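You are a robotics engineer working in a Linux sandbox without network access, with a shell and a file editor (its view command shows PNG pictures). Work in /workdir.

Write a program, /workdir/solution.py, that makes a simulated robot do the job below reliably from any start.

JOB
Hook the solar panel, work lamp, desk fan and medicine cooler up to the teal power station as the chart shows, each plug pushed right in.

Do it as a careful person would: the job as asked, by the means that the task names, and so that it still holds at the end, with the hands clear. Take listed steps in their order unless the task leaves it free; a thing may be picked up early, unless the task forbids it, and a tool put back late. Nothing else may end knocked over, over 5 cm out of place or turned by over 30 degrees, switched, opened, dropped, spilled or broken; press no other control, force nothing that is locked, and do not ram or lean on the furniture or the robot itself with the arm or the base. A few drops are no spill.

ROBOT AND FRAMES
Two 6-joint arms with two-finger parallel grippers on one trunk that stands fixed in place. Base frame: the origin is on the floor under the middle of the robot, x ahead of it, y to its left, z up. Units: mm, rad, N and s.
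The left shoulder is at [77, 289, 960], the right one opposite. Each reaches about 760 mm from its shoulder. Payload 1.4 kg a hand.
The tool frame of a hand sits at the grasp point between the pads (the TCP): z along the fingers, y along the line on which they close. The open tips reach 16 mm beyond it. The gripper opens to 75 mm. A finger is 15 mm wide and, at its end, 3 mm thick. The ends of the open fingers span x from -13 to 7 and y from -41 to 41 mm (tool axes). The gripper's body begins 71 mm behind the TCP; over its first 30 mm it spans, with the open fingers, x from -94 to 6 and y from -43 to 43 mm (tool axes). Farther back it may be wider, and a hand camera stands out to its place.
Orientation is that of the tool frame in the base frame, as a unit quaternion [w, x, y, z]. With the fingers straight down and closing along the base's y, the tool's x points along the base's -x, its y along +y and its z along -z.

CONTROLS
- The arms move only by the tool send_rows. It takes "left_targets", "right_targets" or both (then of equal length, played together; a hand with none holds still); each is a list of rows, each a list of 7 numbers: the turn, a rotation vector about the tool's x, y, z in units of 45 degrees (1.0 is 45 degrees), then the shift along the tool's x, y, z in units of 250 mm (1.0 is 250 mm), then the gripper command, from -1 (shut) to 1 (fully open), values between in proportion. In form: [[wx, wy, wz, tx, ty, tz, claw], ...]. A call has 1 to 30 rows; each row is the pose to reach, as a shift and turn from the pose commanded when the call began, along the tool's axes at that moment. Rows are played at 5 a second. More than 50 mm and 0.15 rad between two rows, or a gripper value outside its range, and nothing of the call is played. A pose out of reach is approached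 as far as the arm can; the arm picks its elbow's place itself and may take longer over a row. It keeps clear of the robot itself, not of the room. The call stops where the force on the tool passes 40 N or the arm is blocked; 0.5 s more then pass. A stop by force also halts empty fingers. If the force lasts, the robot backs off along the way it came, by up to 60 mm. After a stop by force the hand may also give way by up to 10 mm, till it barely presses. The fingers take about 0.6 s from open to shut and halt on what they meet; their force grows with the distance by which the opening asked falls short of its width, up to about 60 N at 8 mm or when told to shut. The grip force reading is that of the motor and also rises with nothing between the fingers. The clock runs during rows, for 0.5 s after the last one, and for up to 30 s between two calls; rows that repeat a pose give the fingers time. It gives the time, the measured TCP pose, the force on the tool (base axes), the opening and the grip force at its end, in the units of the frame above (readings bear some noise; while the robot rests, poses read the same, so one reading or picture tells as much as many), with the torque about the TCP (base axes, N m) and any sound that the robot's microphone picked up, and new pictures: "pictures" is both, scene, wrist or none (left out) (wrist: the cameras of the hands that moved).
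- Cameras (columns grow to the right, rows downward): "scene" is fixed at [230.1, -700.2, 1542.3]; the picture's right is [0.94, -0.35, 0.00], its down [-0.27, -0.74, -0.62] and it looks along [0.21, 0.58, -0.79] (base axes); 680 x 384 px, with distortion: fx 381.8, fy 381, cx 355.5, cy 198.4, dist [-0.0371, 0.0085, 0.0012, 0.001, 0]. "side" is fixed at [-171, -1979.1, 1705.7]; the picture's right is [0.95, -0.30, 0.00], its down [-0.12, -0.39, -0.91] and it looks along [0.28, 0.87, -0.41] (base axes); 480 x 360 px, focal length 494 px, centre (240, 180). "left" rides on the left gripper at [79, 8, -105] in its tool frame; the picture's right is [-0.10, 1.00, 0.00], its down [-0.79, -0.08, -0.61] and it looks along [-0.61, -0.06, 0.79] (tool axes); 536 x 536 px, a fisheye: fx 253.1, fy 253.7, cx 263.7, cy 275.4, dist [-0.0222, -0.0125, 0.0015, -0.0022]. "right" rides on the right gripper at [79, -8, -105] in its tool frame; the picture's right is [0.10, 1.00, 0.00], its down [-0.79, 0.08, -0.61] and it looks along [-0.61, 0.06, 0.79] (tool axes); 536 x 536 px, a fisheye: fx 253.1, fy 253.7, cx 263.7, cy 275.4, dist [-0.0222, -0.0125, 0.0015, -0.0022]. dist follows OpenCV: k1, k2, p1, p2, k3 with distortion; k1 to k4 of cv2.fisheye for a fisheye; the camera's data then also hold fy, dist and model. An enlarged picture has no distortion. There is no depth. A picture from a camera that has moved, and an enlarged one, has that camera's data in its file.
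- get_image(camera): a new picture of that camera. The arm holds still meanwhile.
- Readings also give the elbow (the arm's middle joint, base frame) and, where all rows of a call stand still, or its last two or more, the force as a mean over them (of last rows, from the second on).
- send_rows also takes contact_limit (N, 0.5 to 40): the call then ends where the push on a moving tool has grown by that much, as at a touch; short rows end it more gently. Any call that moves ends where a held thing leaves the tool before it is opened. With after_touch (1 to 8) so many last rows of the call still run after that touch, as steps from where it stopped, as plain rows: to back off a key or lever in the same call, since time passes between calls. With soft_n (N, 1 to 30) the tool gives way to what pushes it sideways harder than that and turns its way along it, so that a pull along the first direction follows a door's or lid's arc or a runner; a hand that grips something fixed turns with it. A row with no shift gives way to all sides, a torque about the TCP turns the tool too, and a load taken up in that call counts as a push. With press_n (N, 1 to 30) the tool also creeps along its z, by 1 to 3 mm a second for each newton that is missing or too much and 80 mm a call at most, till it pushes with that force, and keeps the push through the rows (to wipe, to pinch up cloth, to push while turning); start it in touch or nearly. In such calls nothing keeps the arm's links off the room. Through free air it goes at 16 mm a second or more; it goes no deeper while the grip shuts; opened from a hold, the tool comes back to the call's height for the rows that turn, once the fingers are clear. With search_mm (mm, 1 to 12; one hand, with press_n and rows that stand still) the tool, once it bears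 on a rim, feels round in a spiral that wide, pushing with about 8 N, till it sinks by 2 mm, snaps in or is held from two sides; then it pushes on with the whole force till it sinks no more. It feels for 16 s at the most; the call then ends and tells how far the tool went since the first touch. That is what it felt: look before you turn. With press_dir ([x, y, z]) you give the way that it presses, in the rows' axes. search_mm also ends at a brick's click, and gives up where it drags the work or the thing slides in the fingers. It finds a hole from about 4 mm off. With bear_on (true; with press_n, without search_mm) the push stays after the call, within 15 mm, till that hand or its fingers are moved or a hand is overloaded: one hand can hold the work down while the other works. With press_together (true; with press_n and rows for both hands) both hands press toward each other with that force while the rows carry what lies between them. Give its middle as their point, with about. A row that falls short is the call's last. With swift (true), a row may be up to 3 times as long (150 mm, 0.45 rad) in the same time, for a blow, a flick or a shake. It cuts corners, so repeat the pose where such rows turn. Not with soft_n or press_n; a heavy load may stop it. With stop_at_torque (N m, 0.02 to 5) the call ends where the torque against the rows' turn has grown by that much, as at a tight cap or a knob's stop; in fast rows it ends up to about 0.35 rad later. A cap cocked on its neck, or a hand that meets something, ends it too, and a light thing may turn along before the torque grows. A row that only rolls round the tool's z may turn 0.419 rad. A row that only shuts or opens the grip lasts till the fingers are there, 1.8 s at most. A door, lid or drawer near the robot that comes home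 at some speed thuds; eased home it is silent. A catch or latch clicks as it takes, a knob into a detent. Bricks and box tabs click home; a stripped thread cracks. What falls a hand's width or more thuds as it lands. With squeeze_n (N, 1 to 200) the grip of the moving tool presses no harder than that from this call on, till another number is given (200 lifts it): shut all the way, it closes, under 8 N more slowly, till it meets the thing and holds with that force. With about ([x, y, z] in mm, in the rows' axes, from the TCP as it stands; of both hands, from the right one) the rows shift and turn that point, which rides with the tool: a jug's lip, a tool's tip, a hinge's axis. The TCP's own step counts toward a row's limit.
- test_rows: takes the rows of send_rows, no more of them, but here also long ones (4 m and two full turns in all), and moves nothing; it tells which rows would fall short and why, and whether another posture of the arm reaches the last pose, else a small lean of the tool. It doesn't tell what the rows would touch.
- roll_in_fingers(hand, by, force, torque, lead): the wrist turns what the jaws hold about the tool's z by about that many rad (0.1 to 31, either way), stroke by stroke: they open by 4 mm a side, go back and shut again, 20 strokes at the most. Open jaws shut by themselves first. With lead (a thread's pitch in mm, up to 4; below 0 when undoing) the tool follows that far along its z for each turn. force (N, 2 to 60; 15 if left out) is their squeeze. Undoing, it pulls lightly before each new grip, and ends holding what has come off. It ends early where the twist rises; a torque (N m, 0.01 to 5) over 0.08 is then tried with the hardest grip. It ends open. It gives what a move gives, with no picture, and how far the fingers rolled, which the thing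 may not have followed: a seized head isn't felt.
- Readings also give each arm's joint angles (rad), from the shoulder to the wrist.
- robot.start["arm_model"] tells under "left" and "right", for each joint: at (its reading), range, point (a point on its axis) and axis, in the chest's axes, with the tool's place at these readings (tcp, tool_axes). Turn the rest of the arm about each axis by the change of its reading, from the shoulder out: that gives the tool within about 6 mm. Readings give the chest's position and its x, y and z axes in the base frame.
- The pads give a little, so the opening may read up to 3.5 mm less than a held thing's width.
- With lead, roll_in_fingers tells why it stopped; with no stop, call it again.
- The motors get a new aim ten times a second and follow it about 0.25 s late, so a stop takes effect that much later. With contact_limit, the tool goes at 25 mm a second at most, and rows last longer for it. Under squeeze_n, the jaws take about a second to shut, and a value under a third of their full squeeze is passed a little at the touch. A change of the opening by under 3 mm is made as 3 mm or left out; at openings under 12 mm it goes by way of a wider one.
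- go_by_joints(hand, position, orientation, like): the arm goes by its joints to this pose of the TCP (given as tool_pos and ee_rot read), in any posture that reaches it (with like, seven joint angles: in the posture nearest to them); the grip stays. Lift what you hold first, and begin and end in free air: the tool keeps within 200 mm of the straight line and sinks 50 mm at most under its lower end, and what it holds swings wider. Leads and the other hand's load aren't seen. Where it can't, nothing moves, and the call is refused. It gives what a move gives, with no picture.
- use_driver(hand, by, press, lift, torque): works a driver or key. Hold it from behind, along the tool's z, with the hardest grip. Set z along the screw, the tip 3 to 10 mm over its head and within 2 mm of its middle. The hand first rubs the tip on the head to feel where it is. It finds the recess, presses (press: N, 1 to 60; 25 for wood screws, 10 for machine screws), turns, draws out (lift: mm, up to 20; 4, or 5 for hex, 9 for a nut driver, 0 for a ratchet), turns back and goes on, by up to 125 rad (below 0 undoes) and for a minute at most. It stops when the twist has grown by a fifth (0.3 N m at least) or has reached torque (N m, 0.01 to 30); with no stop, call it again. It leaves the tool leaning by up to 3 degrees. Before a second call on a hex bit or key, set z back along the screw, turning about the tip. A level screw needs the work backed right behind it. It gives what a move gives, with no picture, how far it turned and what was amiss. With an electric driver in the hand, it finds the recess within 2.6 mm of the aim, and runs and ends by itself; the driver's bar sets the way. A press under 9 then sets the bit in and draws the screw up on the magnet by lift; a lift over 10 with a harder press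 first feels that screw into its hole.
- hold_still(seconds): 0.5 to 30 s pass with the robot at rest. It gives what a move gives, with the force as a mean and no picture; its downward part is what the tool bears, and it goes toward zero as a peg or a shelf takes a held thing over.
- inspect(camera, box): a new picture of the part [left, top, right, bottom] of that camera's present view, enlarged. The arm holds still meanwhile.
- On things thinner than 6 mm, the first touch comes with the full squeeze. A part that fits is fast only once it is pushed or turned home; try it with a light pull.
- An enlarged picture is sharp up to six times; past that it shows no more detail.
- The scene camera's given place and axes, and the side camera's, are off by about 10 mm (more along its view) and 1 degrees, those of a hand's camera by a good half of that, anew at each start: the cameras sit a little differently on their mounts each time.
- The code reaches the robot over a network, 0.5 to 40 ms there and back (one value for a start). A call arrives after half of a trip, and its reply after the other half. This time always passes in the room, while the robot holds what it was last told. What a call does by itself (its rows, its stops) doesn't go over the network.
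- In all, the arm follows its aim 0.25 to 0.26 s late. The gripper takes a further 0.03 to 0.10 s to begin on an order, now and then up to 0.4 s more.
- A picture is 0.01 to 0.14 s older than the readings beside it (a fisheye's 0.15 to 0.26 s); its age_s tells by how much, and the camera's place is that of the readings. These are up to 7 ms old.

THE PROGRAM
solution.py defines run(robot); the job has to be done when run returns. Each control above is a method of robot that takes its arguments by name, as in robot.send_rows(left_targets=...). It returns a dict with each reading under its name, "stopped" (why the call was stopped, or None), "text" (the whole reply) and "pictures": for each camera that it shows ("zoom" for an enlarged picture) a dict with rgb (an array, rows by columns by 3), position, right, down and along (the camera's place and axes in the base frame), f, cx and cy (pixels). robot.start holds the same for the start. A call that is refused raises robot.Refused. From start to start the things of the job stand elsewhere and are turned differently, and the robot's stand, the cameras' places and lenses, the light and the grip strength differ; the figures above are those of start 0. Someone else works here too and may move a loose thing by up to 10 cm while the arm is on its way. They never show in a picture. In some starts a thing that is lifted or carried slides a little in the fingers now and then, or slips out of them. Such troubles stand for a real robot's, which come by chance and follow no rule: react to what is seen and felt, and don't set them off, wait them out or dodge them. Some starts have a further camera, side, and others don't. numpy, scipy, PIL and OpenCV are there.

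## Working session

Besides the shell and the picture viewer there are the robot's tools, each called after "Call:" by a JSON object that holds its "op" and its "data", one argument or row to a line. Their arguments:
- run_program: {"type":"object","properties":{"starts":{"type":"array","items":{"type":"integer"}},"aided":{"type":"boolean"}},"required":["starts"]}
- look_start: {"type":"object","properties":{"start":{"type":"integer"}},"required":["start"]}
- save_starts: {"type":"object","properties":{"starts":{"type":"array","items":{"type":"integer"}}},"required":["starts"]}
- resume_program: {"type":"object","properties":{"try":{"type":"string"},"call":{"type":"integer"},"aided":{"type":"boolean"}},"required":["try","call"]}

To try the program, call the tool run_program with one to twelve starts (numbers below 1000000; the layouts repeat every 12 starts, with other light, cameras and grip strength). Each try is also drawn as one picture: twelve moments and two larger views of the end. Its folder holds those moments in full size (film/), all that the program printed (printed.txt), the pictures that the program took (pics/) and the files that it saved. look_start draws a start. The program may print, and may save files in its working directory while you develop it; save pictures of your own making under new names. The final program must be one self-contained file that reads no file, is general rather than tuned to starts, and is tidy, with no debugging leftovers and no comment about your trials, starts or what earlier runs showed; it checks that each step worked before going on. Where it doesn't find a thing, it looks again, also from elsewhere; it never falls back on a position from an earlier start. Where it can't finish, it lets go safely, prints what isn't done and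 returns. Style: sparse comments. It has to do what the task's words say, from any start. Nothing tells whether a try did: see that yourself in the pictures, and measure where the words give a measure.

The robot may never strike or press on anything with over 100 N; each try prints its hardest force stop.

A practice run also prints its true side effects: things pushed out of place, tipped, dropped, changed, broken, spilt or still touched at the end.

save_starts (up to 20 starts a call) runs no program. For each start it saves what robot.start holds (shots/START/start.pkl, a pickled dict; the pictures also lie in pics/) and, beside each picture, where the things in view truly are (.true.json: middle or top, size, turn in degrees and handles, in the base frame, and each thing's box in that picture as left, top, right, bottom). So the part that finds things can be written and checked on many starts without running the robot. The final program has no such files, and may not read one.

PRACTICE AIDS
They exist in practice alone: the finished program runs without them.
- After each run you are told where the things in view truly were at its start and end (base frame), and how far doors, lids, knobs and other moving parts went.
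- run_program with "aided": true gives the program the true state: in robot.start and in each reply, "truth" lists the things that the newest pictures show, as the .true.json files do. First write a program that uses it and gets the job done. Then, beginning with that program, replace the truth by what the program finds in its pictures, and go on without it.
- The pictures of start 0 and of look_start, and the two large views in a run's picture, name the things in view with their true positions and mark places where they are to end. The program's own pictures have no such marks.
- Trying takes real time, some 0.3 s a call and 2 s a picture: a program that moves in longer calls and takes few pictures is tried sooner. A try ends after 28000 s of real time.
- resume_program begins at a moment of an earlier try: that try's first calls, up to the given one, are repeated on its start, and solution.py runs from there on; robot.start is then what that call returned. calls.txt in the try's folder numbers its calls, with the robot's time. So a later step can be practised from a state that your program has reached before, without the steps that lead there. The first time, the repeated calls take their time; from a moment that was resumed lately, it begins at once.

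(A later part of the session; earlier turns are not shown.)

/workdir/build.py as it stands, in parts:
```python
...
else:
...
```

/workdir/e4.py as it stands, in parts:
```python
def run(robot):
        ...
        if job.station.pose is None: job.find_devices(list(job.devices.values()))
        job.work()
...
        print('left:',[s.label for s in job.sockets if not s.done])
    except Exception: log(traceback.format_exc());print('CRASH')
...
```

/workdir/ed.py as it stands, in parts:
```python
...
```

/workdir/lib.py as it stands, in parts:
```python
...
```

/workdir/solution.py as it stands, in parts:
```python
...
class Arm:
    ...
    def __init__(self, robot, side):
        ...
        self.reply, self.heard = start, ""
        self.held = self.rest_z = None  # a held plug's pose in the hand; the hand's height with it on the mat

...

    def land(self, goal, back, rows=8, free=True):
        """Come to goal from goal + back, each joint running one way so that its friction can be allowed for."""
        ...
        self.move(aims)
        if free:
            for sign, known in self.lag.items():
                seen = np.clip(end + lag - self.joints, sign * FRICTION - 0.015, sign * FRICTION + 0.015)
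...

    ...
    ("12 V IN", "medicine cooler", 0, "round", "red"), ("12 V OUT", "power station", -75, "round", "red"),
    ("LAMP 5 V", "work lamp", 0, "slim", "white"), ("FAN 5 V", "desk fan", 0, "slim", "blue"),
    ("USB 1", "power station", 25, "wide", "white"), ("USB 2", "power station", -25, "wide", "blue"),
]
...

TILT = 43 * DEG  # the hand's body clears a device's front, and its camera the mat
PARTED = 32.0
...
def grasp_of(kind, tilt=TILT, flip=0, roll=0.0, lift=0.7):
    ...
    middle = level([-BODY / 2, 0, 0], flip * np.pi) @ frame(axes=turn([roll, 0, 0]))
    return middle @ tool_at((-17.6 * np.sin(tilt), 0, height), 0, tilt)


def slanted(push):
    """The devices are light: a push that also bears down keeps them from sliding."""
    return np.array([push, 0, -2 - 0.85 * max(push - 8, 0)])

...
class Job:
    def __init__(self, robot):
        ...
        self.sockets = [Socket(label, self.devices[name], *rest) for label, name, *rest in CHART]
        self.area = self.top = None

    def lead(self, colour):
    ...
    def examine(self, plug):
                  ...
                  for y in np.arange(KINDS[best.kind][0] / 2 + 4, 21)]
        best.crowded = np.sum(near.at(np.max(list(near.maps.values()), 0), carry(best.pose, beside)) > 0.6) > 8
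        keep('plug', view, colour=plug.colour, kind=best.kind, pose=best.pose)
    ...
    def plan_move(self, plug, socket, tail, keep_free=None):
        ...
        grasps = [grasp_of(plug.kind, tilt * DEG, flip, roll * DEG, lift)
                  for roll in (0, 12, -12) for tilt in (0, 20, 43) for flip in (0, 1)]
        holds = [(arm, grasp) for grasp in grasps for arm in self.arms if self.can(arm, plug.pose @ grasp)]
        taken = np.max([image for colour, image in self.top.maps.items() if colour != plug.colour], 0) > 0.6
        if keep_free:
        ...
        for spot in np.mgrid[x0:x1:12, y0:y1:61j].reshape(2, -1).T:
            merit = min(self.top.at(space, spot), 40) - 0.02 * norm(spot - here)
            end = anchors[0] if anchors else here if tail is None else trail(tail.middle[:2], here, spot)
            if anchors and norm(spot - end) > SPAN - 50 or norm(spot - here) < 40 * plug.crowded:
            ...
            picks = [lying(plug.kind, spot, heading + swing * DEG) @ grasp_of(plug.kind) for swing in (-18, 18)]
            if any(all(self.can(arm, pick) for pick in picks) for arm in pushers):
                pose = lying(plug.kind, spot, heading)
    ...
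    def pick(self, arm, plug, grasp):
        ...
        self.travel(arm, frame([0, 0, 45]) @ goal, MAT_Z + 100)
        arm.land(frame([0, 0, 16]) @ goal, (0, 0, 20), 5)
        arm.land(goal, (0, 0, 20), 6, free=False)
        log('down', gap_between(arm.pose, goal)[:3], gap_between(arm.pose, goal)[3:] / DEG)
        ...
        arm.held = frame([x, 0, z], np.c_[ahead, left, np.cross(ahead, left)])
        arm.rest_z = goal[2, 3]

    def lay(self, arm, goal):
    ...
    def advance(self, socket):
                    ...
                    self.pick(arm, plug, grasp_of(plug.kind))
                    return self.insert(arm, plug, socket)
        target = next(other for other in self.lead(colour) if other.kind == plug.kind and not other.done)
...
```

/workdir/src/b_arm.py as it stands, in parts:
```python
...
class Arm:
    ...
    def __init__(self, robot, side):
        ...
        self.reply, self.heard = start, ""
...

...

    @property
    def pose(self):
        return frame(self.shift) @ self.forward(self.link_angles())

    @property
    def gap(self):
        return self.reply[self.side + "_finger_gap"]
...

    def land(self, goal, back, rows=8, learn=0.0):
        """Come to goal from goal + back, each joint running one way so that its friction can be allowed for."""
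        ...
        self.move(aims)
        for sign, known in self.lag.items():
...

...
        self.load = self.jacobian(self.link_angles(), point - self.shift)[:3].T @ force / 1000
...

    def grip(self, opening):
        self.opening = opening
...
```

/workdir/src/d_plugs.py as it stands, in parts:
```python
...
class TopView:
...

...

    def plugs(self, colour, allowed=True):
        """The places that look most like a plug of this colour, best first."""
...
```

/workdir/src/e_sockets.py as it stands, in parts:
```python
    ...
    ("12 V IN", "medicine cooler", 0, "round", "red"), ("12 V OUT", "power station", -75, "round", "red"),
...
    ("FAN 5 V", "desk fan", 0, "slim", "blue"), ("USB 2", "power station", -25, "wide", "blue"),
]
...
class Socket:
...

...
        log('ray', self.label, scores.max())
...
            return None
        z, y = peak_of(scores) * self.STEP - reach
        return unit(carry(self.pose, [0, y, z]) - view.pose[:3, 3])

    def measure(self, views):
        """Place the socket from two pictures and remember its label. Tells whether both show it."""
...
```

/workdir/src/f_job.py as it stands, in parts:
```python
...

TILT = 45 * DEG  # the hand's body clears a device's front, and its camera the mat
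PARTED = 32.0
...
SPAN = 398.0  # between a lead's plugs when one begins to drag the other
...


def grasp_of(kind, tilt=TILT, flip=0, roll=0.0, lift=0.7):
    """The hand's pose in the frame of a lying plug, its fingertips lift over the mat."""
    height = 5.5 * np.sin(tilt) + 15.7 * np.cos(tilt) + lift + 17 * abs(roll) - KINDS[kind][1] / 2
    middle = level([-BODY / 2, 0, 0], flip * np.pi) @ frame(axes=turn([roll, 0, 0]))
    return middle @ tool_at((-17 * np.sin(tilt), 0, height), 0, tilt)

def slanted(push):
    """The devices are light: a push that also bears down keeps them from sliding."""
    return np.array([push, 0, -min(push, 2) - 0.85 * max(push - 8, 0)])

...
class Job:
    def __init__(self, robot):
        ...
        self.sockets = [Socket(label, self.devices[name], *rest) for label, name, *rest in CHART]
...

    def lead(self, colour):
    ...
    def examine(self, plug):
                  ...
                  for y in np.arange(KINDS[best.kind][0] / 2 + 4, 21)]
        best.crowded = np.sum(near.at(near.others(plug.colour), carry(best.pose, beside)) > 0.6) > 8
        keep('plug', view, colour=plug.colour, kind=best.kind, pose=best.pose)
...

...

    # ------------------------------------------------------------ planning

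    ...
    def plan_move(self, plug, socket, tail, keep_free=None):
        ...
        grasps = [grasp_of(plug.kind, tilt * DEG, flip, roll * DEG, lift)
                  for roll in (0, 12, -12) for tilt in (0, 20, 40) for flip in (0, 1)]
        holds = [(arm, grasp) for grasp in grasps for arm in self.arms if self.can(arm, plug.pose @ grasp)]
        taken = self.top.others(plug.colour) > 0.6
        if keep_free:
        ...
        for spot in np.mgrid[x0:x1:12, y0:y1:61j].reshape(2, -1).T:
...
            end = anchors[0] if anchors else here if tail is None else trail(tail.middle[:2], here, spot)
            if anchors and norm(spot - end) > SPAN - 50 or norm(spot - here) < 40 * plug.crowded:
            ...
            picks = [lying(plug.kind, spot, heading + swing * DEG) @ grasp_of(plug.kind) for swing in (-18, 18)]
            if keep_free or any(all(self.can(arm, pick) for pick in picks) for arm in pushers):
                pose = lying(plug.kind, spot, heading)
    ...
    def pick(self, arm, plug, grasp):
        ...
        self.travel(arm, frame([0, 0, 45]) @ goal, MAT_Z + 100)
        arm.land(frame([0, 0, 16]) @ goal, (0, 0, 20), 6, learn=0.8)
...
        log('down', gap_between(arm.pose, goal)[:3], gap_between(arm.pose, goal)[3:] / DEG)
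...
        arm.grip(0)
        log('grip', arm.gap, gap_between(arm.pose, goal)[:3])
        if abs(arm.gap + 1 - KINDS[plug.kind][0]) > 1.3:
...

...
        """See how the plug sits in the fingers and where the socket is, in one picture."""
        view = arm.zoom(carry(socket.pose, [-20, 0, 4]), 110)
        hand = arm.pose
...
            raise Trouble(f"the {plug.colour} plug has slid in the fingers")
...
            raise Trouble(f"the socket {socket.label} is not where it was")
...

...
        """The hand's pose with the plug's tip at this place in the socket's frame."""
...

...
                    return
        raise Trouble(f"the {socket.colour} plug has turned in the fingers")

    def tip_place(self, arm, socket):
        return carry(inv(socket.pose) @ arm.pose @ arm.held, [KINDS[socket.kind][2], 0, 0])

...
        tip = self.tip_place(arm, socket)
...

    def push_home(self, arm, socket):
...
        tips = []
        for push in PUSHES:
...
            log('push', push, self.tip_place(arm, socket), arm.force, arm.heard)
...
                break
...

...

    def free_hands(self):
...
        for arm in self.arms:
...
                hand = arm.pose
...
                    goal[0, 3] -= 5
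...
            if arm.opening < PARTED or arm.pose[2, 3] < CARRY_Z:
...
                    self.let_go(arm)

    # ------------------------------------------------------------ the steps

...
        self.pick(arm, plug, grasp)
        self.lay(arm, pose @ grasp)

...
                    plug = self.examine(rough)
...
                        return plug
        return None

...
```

View /workdir/v/a.png

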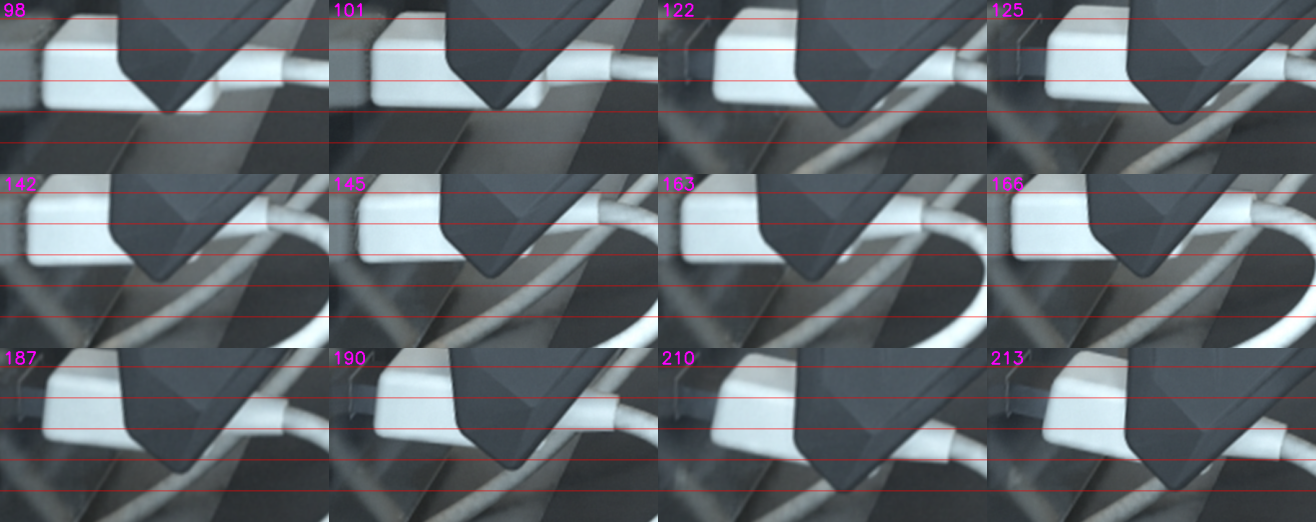

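```bash
cd /workdir; python3 - <<'E'
from ed import edit
edit('e',('''    ("LAMP 5 V", "work lamp", 0, "slim", "white"), ("FAN 5 V", "desk fan", 0, "slim", "blue"),
    ("USB 1", "power station", 25, "wide", "white"), ("USB 2",''','''    ("LAMP 5 V", "work lamp", 0, "slim", "white"), ("USB 1", "power station", 25, "wide", "white"),
    ("FAN 5 V", "desk fan", 0, "slim", "blue"), ("USB 2",'''))
edit('b',("    def press(","    def grip(",'''    def press(self, goals, point, force):
        """Wind the joints' springs up so that the hand, going through goals, bears on a point with this force."""
        self.load = self.jacobian(self.link_angles(), point - self.shift)[:3].T @ force / 1000
        aims = [self.forward(self.motor_angles(goal) + self.load / STIFFNESS) for goal in goals]
        return self.play(between(self.aim, aims[0], 10) + aims + aims[-1:])

'''),("rows=8, free=True):","rows=8, learn=0.0):"),
("        if free:\n","    def press(",'''        for sign, known in self.lag.items():
            seen = np.clip(end + lag - self.joints, sign * FRICTION - 0.012, sign * FRICTION + 0.012)
            known += learn * (seen - known) * (self.way == -sign)

'''))
edit('f',("TILT = 43 * DEG","TILT = 45 * DEG"),
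("PUSHES =","\n\n\ndef grasp_of",'''PUSHES = [6, 9, 12, 15, 18, 21, 24, 27, 30]
PECKS = [(0, 0), (0, 1.0), (1.2, -0.5), (-1.2, -0.5)]
ROCKING = [(0, 0), (2.5, 0), (2.5, 0), (0.5, 2), (0.5, -2), (-1.5, 0), (0, 0), (0, 0)]  # degrees nose down, left'''),
("-17.6 * np.sin(tilt)","-17 * np.sin(tilt)"),
("for tilt in (0, 20, 43)","for tilt in (0, 20, 40)"),
("near.at(np.max(list(near.maps.values()), 0), carry(best.pose, beside))","near.at(near.others(plug.colour), carry(best.pose, beside))"),
("np.max([image for colour, image in self.top.maps.items() if colour != plug.colour], 0) > 0.6","self.top.others(plug.colour) > 0.6"),
("            merit = min(self.top.at(space, spot), 40) - 0.02 * norm(spot - here)\n",
 "            backward = max((here - spot) @ plug.pose[:2, 0], 0)\n            merit = min(self.top.at(space, spot), 40) - (0.1 if keep_free else 0.02) * norm(spot - here) - 0.1 * backward\n"),
("            if any(all(self.can(arm, pick)","            if keep_free or any(all(self.can(arm, pick)"),
("(0, 0, 20), 5)\n        arm.land(goal, (0, 0, 20), 6, free=False)","(0, 0, 20), 6, learn=0.8)\n        arm.land(goal, (0, 0, 20), 6)"),
("        arm.grip(0)\n",'''        if arm.pose[2, 3] > goal[2, 3] + 5:
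            raise Trouble(f"something is in the way beside the {plug.colour} plug")
        arm.grip(0)
'''),
("(0, 0, 20), 6, free=False)","(0, 0, 20), 6)"),
("    def seat_pose(","    def free_hands(",'''    def seat_pose(self, arm, socket, place, rock=(0, 0)):
        """The hand's pose with the plug's tip at this place in the socket's frame."""
        hand = tool_at((0, 0, 0), rock[1] * DEG, self.tilt - rock[0] * DEG)
        return socket.pose @ frame(place - carry(hand @ arm.held, [KINDS[socket.kind][2], 0, 0])) @ hand

    def choose_tilt(self, arm, socket):
        """A plug jams with its nose up, so hold it a little nose down if the device leaves the hand room."""
        level_tilt = TILT - np.arcsin((tool_at((0, 0, 0), 0, TILT) @ arm.held)[2, 0])
        if abs(level_tilt - TILT) < 16 * DEG:
            for self.tilt in level_tilt + np.array([-1.2, -0.4, 0.4, 1.2]) * DEG:
                if self.clearance(arm, self.seat_pose(arm, socket, (KINDS[socket.kind][2], 0, 0))) > 2:
                    return
        raise Trouble(f"the {socket.colour} plug has turned in the fingers")

    def tip_place(self, arm, socket):
        return carry(inv(socket.pose) @ arm.pose @ arm.held, [KINDS[socket.kind][2], 0, 0])

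    def bear(self, arm, socket, push, rocking=((0, 0),)):
        tip = self.tip_place(arm, socket)
        goals = [self.seat_pose(arm, socket, tip, rock) for rock in rocking]
        return arm.press(goals, carry(socket.pose, tip), socket.pose[:3, :3] @ slanted(push))

    def push_home(self, arm, socket):
        """Push harder step by step, and rock a plug that sticks. Tells whether it snapped in."""
        tips = []
        for push in PUSHES:
            stop = self.bear(arm, socket, push)
            log('push', push, self.tip_place(arm, socket), arm.force, arm.heard)
            if tips and not (stop or arm.snapped) and self.tip_place(arm, socket)[0] < tips[-1][0] + 0.55:
                stop = self.bear(arm, socket, push, ROCKING)
                log('rock', push, self.tip_place(arm, socket), arm.force, arm.heard)
            tips.append(self.tip_place(arm, socket))
            gain = tips[-1] - tips[0]
            astray = norm(gain[1:]) > 3 + 0.1 * push or tips[-1][0] > KINDS[socket.kind][2] + 6
            if arm.snapped or stop or astray or push >= 15 and gain[0] < 0.7:
                break
        for less in (push / 2, 0):
            self.bear(arm, socket, less)
        return arm.snapped

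    def insert(self, arm, socket):
        self.tilt = TILT
        self.travel(arm, self.seat_pose(arm, socket, (-45, 0, 8)), CARRY_Z, step=16, settle=2)
        for y, z in PECKS:
            self.sight(arm, socket, 7)
            back = -20 * socket.pose[:3, 0]
            arm.land(self.seat_pose(arm, socket, (-7, y, z)), back, learn=1.0)
            log('rehearsal', self.tip_place(arm, socket))
            self.sight(arm, socket, 3)
            arm.land(self.seat_pose(arm, socket, (-6, y, z)), back, learn=0.5)
            log('rehearsal', self.tip_place(arm, socket))
            arm.heard = ""
            arm.land(self.seat_pose(arm, socket, (2, y, z)), back)
            log('landed', (y, z), self.tip_place(arm, socket), gap_between(arm.pose, self.seat_pose(arm, socket, (0, 0, 0)))[3:] / DEG, 'tilt', self.tilt / DEG, 'clear', self.clearance(arm, self.seat_pose(arm, socket, (KINDS[socket.kind][2], 0, 0))))
            if self.push_home(arm, socket):
                self.let_go(arm)
                socket.done = arm.snapped and not self.looks_empty(arm, socket)
                return
            arm.go(self.seat_pose(arm, socket, (-25, 0, 0)), step=5, settle=2)
        raise Trouble(f"the {socket.colour} plug did not go into {socket.label}")

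'''),
("    def sight(","    def seat_pose(",'''    def sight(self, arm, socket, reach):
        """See how the plug sits in the fingers and where the socket is, in one picture."""
        view = arm.zoom(carry(socket.pose, [-20, 0, 4]), 110)
        hand = arm.pose
        plug = Plug(socket.colour, socket.kind, hand @ arm.held).fitted(view, [1.5, 0.4, 0.4, 3, 5], hand)
        keep('own', view, colour=plug.colour, kind=plug.kind, pose=plug.pose, hand=hand, held=arm.held, S=socket.pose)
        log('sight', plug.score, gap_between(frame(), inv(plug.pose) @ hand @ arm.held) / [1, 1, 1, DEG, DEG, DEG])
        if plug.score < 0.55:
            raise Trouble(f"the {plug.colour} plug has slid in the fingers")
        arm.held = inv(hand) @ plug.pose
        if socket.follow(view, plug, reach) < 0.5:
            raise Trouble(f"the socket {socket.label} is not where it was")
        self.choose_tilt(arm, socket)

'''),
("    # ------------------------------------------------------------ planning",'''    def looks_empty(self, arm, socket):
        view = arm.zoom(socket.pose[:3, 3], 130)
        keep('check', view, S=socket.pose)
        return socket.ray_in(view, 5) is not None

    # ------------------------------------------------------------ planning'''),
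("return self.insert(arm, plug, socket)","return self.insert(arm, socket)"),
("-2 - 0.85 * max(push - 8, 0)","-min(push, 2) - 0.85 * max(push - 8, 0)"),
("        self.area = self.top = None\n","        self.area = self.top = self.open_ground = None\n        self.tilt = TILT\n"),
("    def free_hands(",None,'''    def free_hands(self):
        """Lay what a hand holds down flat, away from the devices, and lift the hand clear."""
        for arm in self.arms:
            if arm.held is not None:
                hand = arm.pose
                plug = hand @ arm.held
                flat = level([*plug[:2, 3], MAT_Z + 7], heading_of(plug)) @ inv(arm.held)
                goal = flat if flat[2, 2] < hand[2, 2] else frame([0, 0, MAT_Z + 17 - hand[2, 3]]) @ hand
                goal[2, 3] = max(goal[2, 3], MAT_Z + 16)
                while self.clearance(arm, goal) < 60 and goal[0, 3] > self.area[0, 0]:
                    goal[0, 3] -= 5
                with suppress(Trouble):
                    arm.go(frame([0, 0, max(hand[2, 3] - goal[2, 3], 0)]) @ goal, goal, step=8, settle=1)
            if arm.opening < PARTED or arm.pose[2, 3] < CARRY_Z:
                with suppress(Trouble):
                    self.let_go(arm)

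    # ------------------------------------------------------------ the steps

    def shift(self, plug, tail=None, keep_free=None):
        socket = next(socket for socket in self.lead(plug.colour) if socket.kind == plug.kind and not socket.done)
        log('MOVE', plug.colour, plug.kind, 'in the way' * bool(keep_free))
        arm, grasp, pose = self.plan_move(plug, socket, tail, keep_free)
        self.pick(arm, plug, grasp)
        self.lay(arm, pose @ grasp)

    def in_the_way(self, socket):
        """Another lead's plug that the cord from this socket of the station would come to lie on."""
        for colour in {other.colour for other in self.sockets if not other.done} - {socket.colour}:
            for rough in self.loose_plugs(colour)[:2]:
                if socket.device is self.station and self.lane(socket, rough.middle):
                    plug = self.examine(rough)
                    if plug.score > 0.6:
                        return plug
        return None

    def advance(self, socket, history):
        """Do the next thing that this socket needs, and tell what that was."""
        self.survey()
        plug = self.in_the_way(socket) if len(history) < 2 else None
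        if plug:
            self.shift(plug, keep_free=socket)
            return "cleared"
        plugs = sorted(self.find_plugs(socket.colour), key=lambda plug: -self.across(plug.colour, plug.middle))
        if len(plugs) == 2 and self.across(socket.colour, plugs[1].middle) < -90 and history.count("brought") < 2:
            self.shift(*plugs)
            return "brought"
        plugs.sort(key=lambda plug: plug.kind != socket.kind)
        plug, grasp = plugs[0], grasp_of(socket.kind)
        if plug.kind != socket.kind:
            raise Trouble(f"the {socket.colour} lead's {socket.kind} plug was not found")
        arms = [arm for arm in self.pushers(socket) if self.can(arm, plug.pose @ grasp)]
        if not arms or history[-2:] == ["failed"] * 2 or plug.crowded and history[-1:] != ["moved"]:
            self.shift(*plugs)
            return "moved"
        log('INSERT', socket.label, arms[0].side)
        self.measure(arms[0], socket)
        self.pick(arms[0], plug, grasp)
        self.insert(arms[0], socket)
        return "pushed"

    def connect(self, socket):
        history = []
        while not socket.done and len(history) < 8:
            checkpoint(socket.label, self)
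            try:
                history.append(self.advance(socket, history))
            except Trouble as trouble:
                log('TROUBLE', trouble)
                history.append("failed")
                self.free_hands()
                self.troubles = getattr(self, 'troubles', 0) + 1  #dev
                assert self.troubles < 8  #dev

    def recheck(self):
        for socket in sorted(self.sockets, key=lambda socket: socket.pose[1, 3]):
            if socket.done:
                arm = self.nearer_arm(socket.pose[1, 3])
                self.travel(arm, socket.pose @ tool_at((-80, 0, 70), 0, 40 * DEG), MAT_Z + 100, settle=2)
                socket.done = not self.looks_empty(arm, socket)

    def work(self):
        for _ in range(2):
            for socket in self.sockets:
                self.connect(socket)
            self.recheck()
            if all(socket.done for socket in self.sockets):
                return
'''))
edit('d',("    def plugs(self",'''    def others(self, colour):
        return np.max([image for name, image in self.maps.items() if name != colour], 0)

    def plugs(self'''))
edit('e',("    def ray_in(","    def measure(",'''    def ray_in(self, view, reach=18):
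        """The way from the camera to the socket's hole, if that shows within reach of where it should be."""
        pixels = view.pixels(carry(self.pose, face_grid(*(reach + 15) * np.array([-1, 1, -1, 1]), self.STEP)))
        scores = socket_scores(lookup(view.grey, pixels), self.kind, self.STEP).max(0)[60:-60, 60:-60]
        log('ray', self.label, scores.max())
        if scores.max() < 0.68:
            return None
        z, y = peak_of(scores) * self.STEP - reach
        return unit(carry(self.pose, [0, y, z]) - view.pose[:3, 3])

'''))
edit('f',("        arm.rest_z = goal[2, 3]\n",""))
edit('b',("self.held = self.rest_z = None  # a held plug's pose in the hand; the hand's height with it on the mat","self.held = None  # a held plug's pose in the hand"),
("    @property\n    def force",'''    @property
    def snapped(self):
        return self.heard.rfind("snap") > self.heard.rfind("pop")

    @property
    def force'''))
edit('e4.py',("        job.work()\n","        job.work()\n        for a in job.arms: job.travel_alone(a,parking(a),HIGH_Z)\n"))
E
cat > sm.py <<'E'
# compact summary of runs
import re,sys,glob
for pat in sys.argv[1:]:
  for d in sorted(glob.glob(f'/workdir/runs/{pat}*' if '_' not in pat else f'/workdir/runs/{pat}'),key=lambda d:int(d.split('start')[1])):
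    out=[];cp='';rock=0;last=''
    for l in open(d+'/log.txt'):
        m=re.match(r'\[(\d+) (\d+)s\] (\S+) ?(.*)',l)
        if not m: continue
        c,t,k,r=m.groups()
        if k=='CHECKPOINT': cp=c
        elif k=='MOVE': out.append(f"{cp}:mv-{r[0]}"+('!' if 'way' in r else ''))
        elif k=='INSERT': out.append(f"{cp}:"+r.replace(' left','/L').replace(' right','/R').replace(' ',''))
        elif k=='landed': out[-1]+='.';rock=0
        elif k in('push','rock'):
            rock+=k=='rock'
            if 'snap' in r: out[-1]+=r.split()[0]+'r'*rock
        elif k=='TROUBLE': out.append(f"<<{c} {r[4:90]}>>")
        elif k=='REPLY': out.append(f"({c} {r[11:75]})")
        elif k=='Traceback': out.append('CRASH '+r[-150:])
        elif k=='END': out.append(f"END {t}s {float(r.split()[1])/60:.0f}min")
    print(d.split('/')[-1],' '.join(out))
E
python3 t5.py | tail -8 ; python3 build.py e4.py
```

```text
conv 36 0.29
conv 20 0.28
conv 6 0.28
[0 0s] place power station (([521.57, -10.7 ]), -6, (0.87))
[0 0s] place solar panel (([538.89, 272.31]), 0, (0.86))
[0 0s] place work lamp (([550.91, 154.2 ]), 0, (0.95))
[0 0s] place desk fan (([ 502.15, -200.96]), 0, (0.99))
[0 0s] place medicine cooler (([ 500.46, -331.61]), 0, (0.97))
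Traceback (most recent call last):
  File "/workdir/t5.py", line 18, in <module>
    for s in job.sockets: print(s.label,[a.side for a in job.pushers(s)],job.clearance(s.pose@grasp_of(s.kind)))
                                                                         ~~~~~~~~~~~~~^^^^^^^^^^^^^^^^^^^^^^^^^
TypeError: Job.clearance() missing 1 required positional argument: 'pose'
```

```bash
cd /workdir && ls && wc -l src/*.py && cat e4.py && cat build.py
```

```text
build.py
cal
dev.py
e1.py
e2.py
e3.py
e4.py
e5.py
e6.py
ed.py
ex.py
last.sh
lg.sh
lib.py
mkcal.py
mont.py
old
pics
runs
sh.py
shots
side.py
sm.py
solution.py
src
start0
t2.py
t3.py
t4.py
t5.py
t6.py
t7.py
t8.py
top.py
v
  173 src/a_geo.py
  264 src/b_arm.py
  205 src/c_calib.py
  145 src/d_plugs.py
  184 src/e_sockets.py
  441 src/f_job.py
 1412 total
def run(robot):
    robot=Spy(robot);t=time.time()
    try:
        if ARGS:
            job=restore(ARGS[0],int(ARGS[1]),robot)
        else:
            keep('start',start=robot.start)
            job=Job(robot);job.prepare();checkpoint('prepared',job)
        if job.station.pose is None: job.find_devices(list(job.devices.values()))
        job.work()
        for a in job.arms: job.travel_alone(a,parking(a),HIGH_Z)
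        print('left:',[s.label for s in job.sockets if not s.done])
    except Exception: log(traceback.format_exc());print('CRASH')
    log('END real',time.time()-t)
import sys, glob, re
src = '\n'.join(open(f).read().rstrip('\n') + '\n\n' for f in sorted(glob.glob('/workdir/src/*.py'))).rstrip('\n') + '\n'
if sys.argv[1] == 'final':
    src = ''.join(l for l in src.splitlines(True) if not re.match(r'\s*(log|keep|checkpoint)\(', l) and not l.rstrip().endswith('#dev'))
else:
    src += '\n' + open('/workdir/dev.py').read() + f'\nARGS={sys.argv[2:]!r}\n' + open(sys.argv[1]).read()
compile(src, 'solution.py', 'exec')
open('/workdir/solution.py', 'w').write(src)
```

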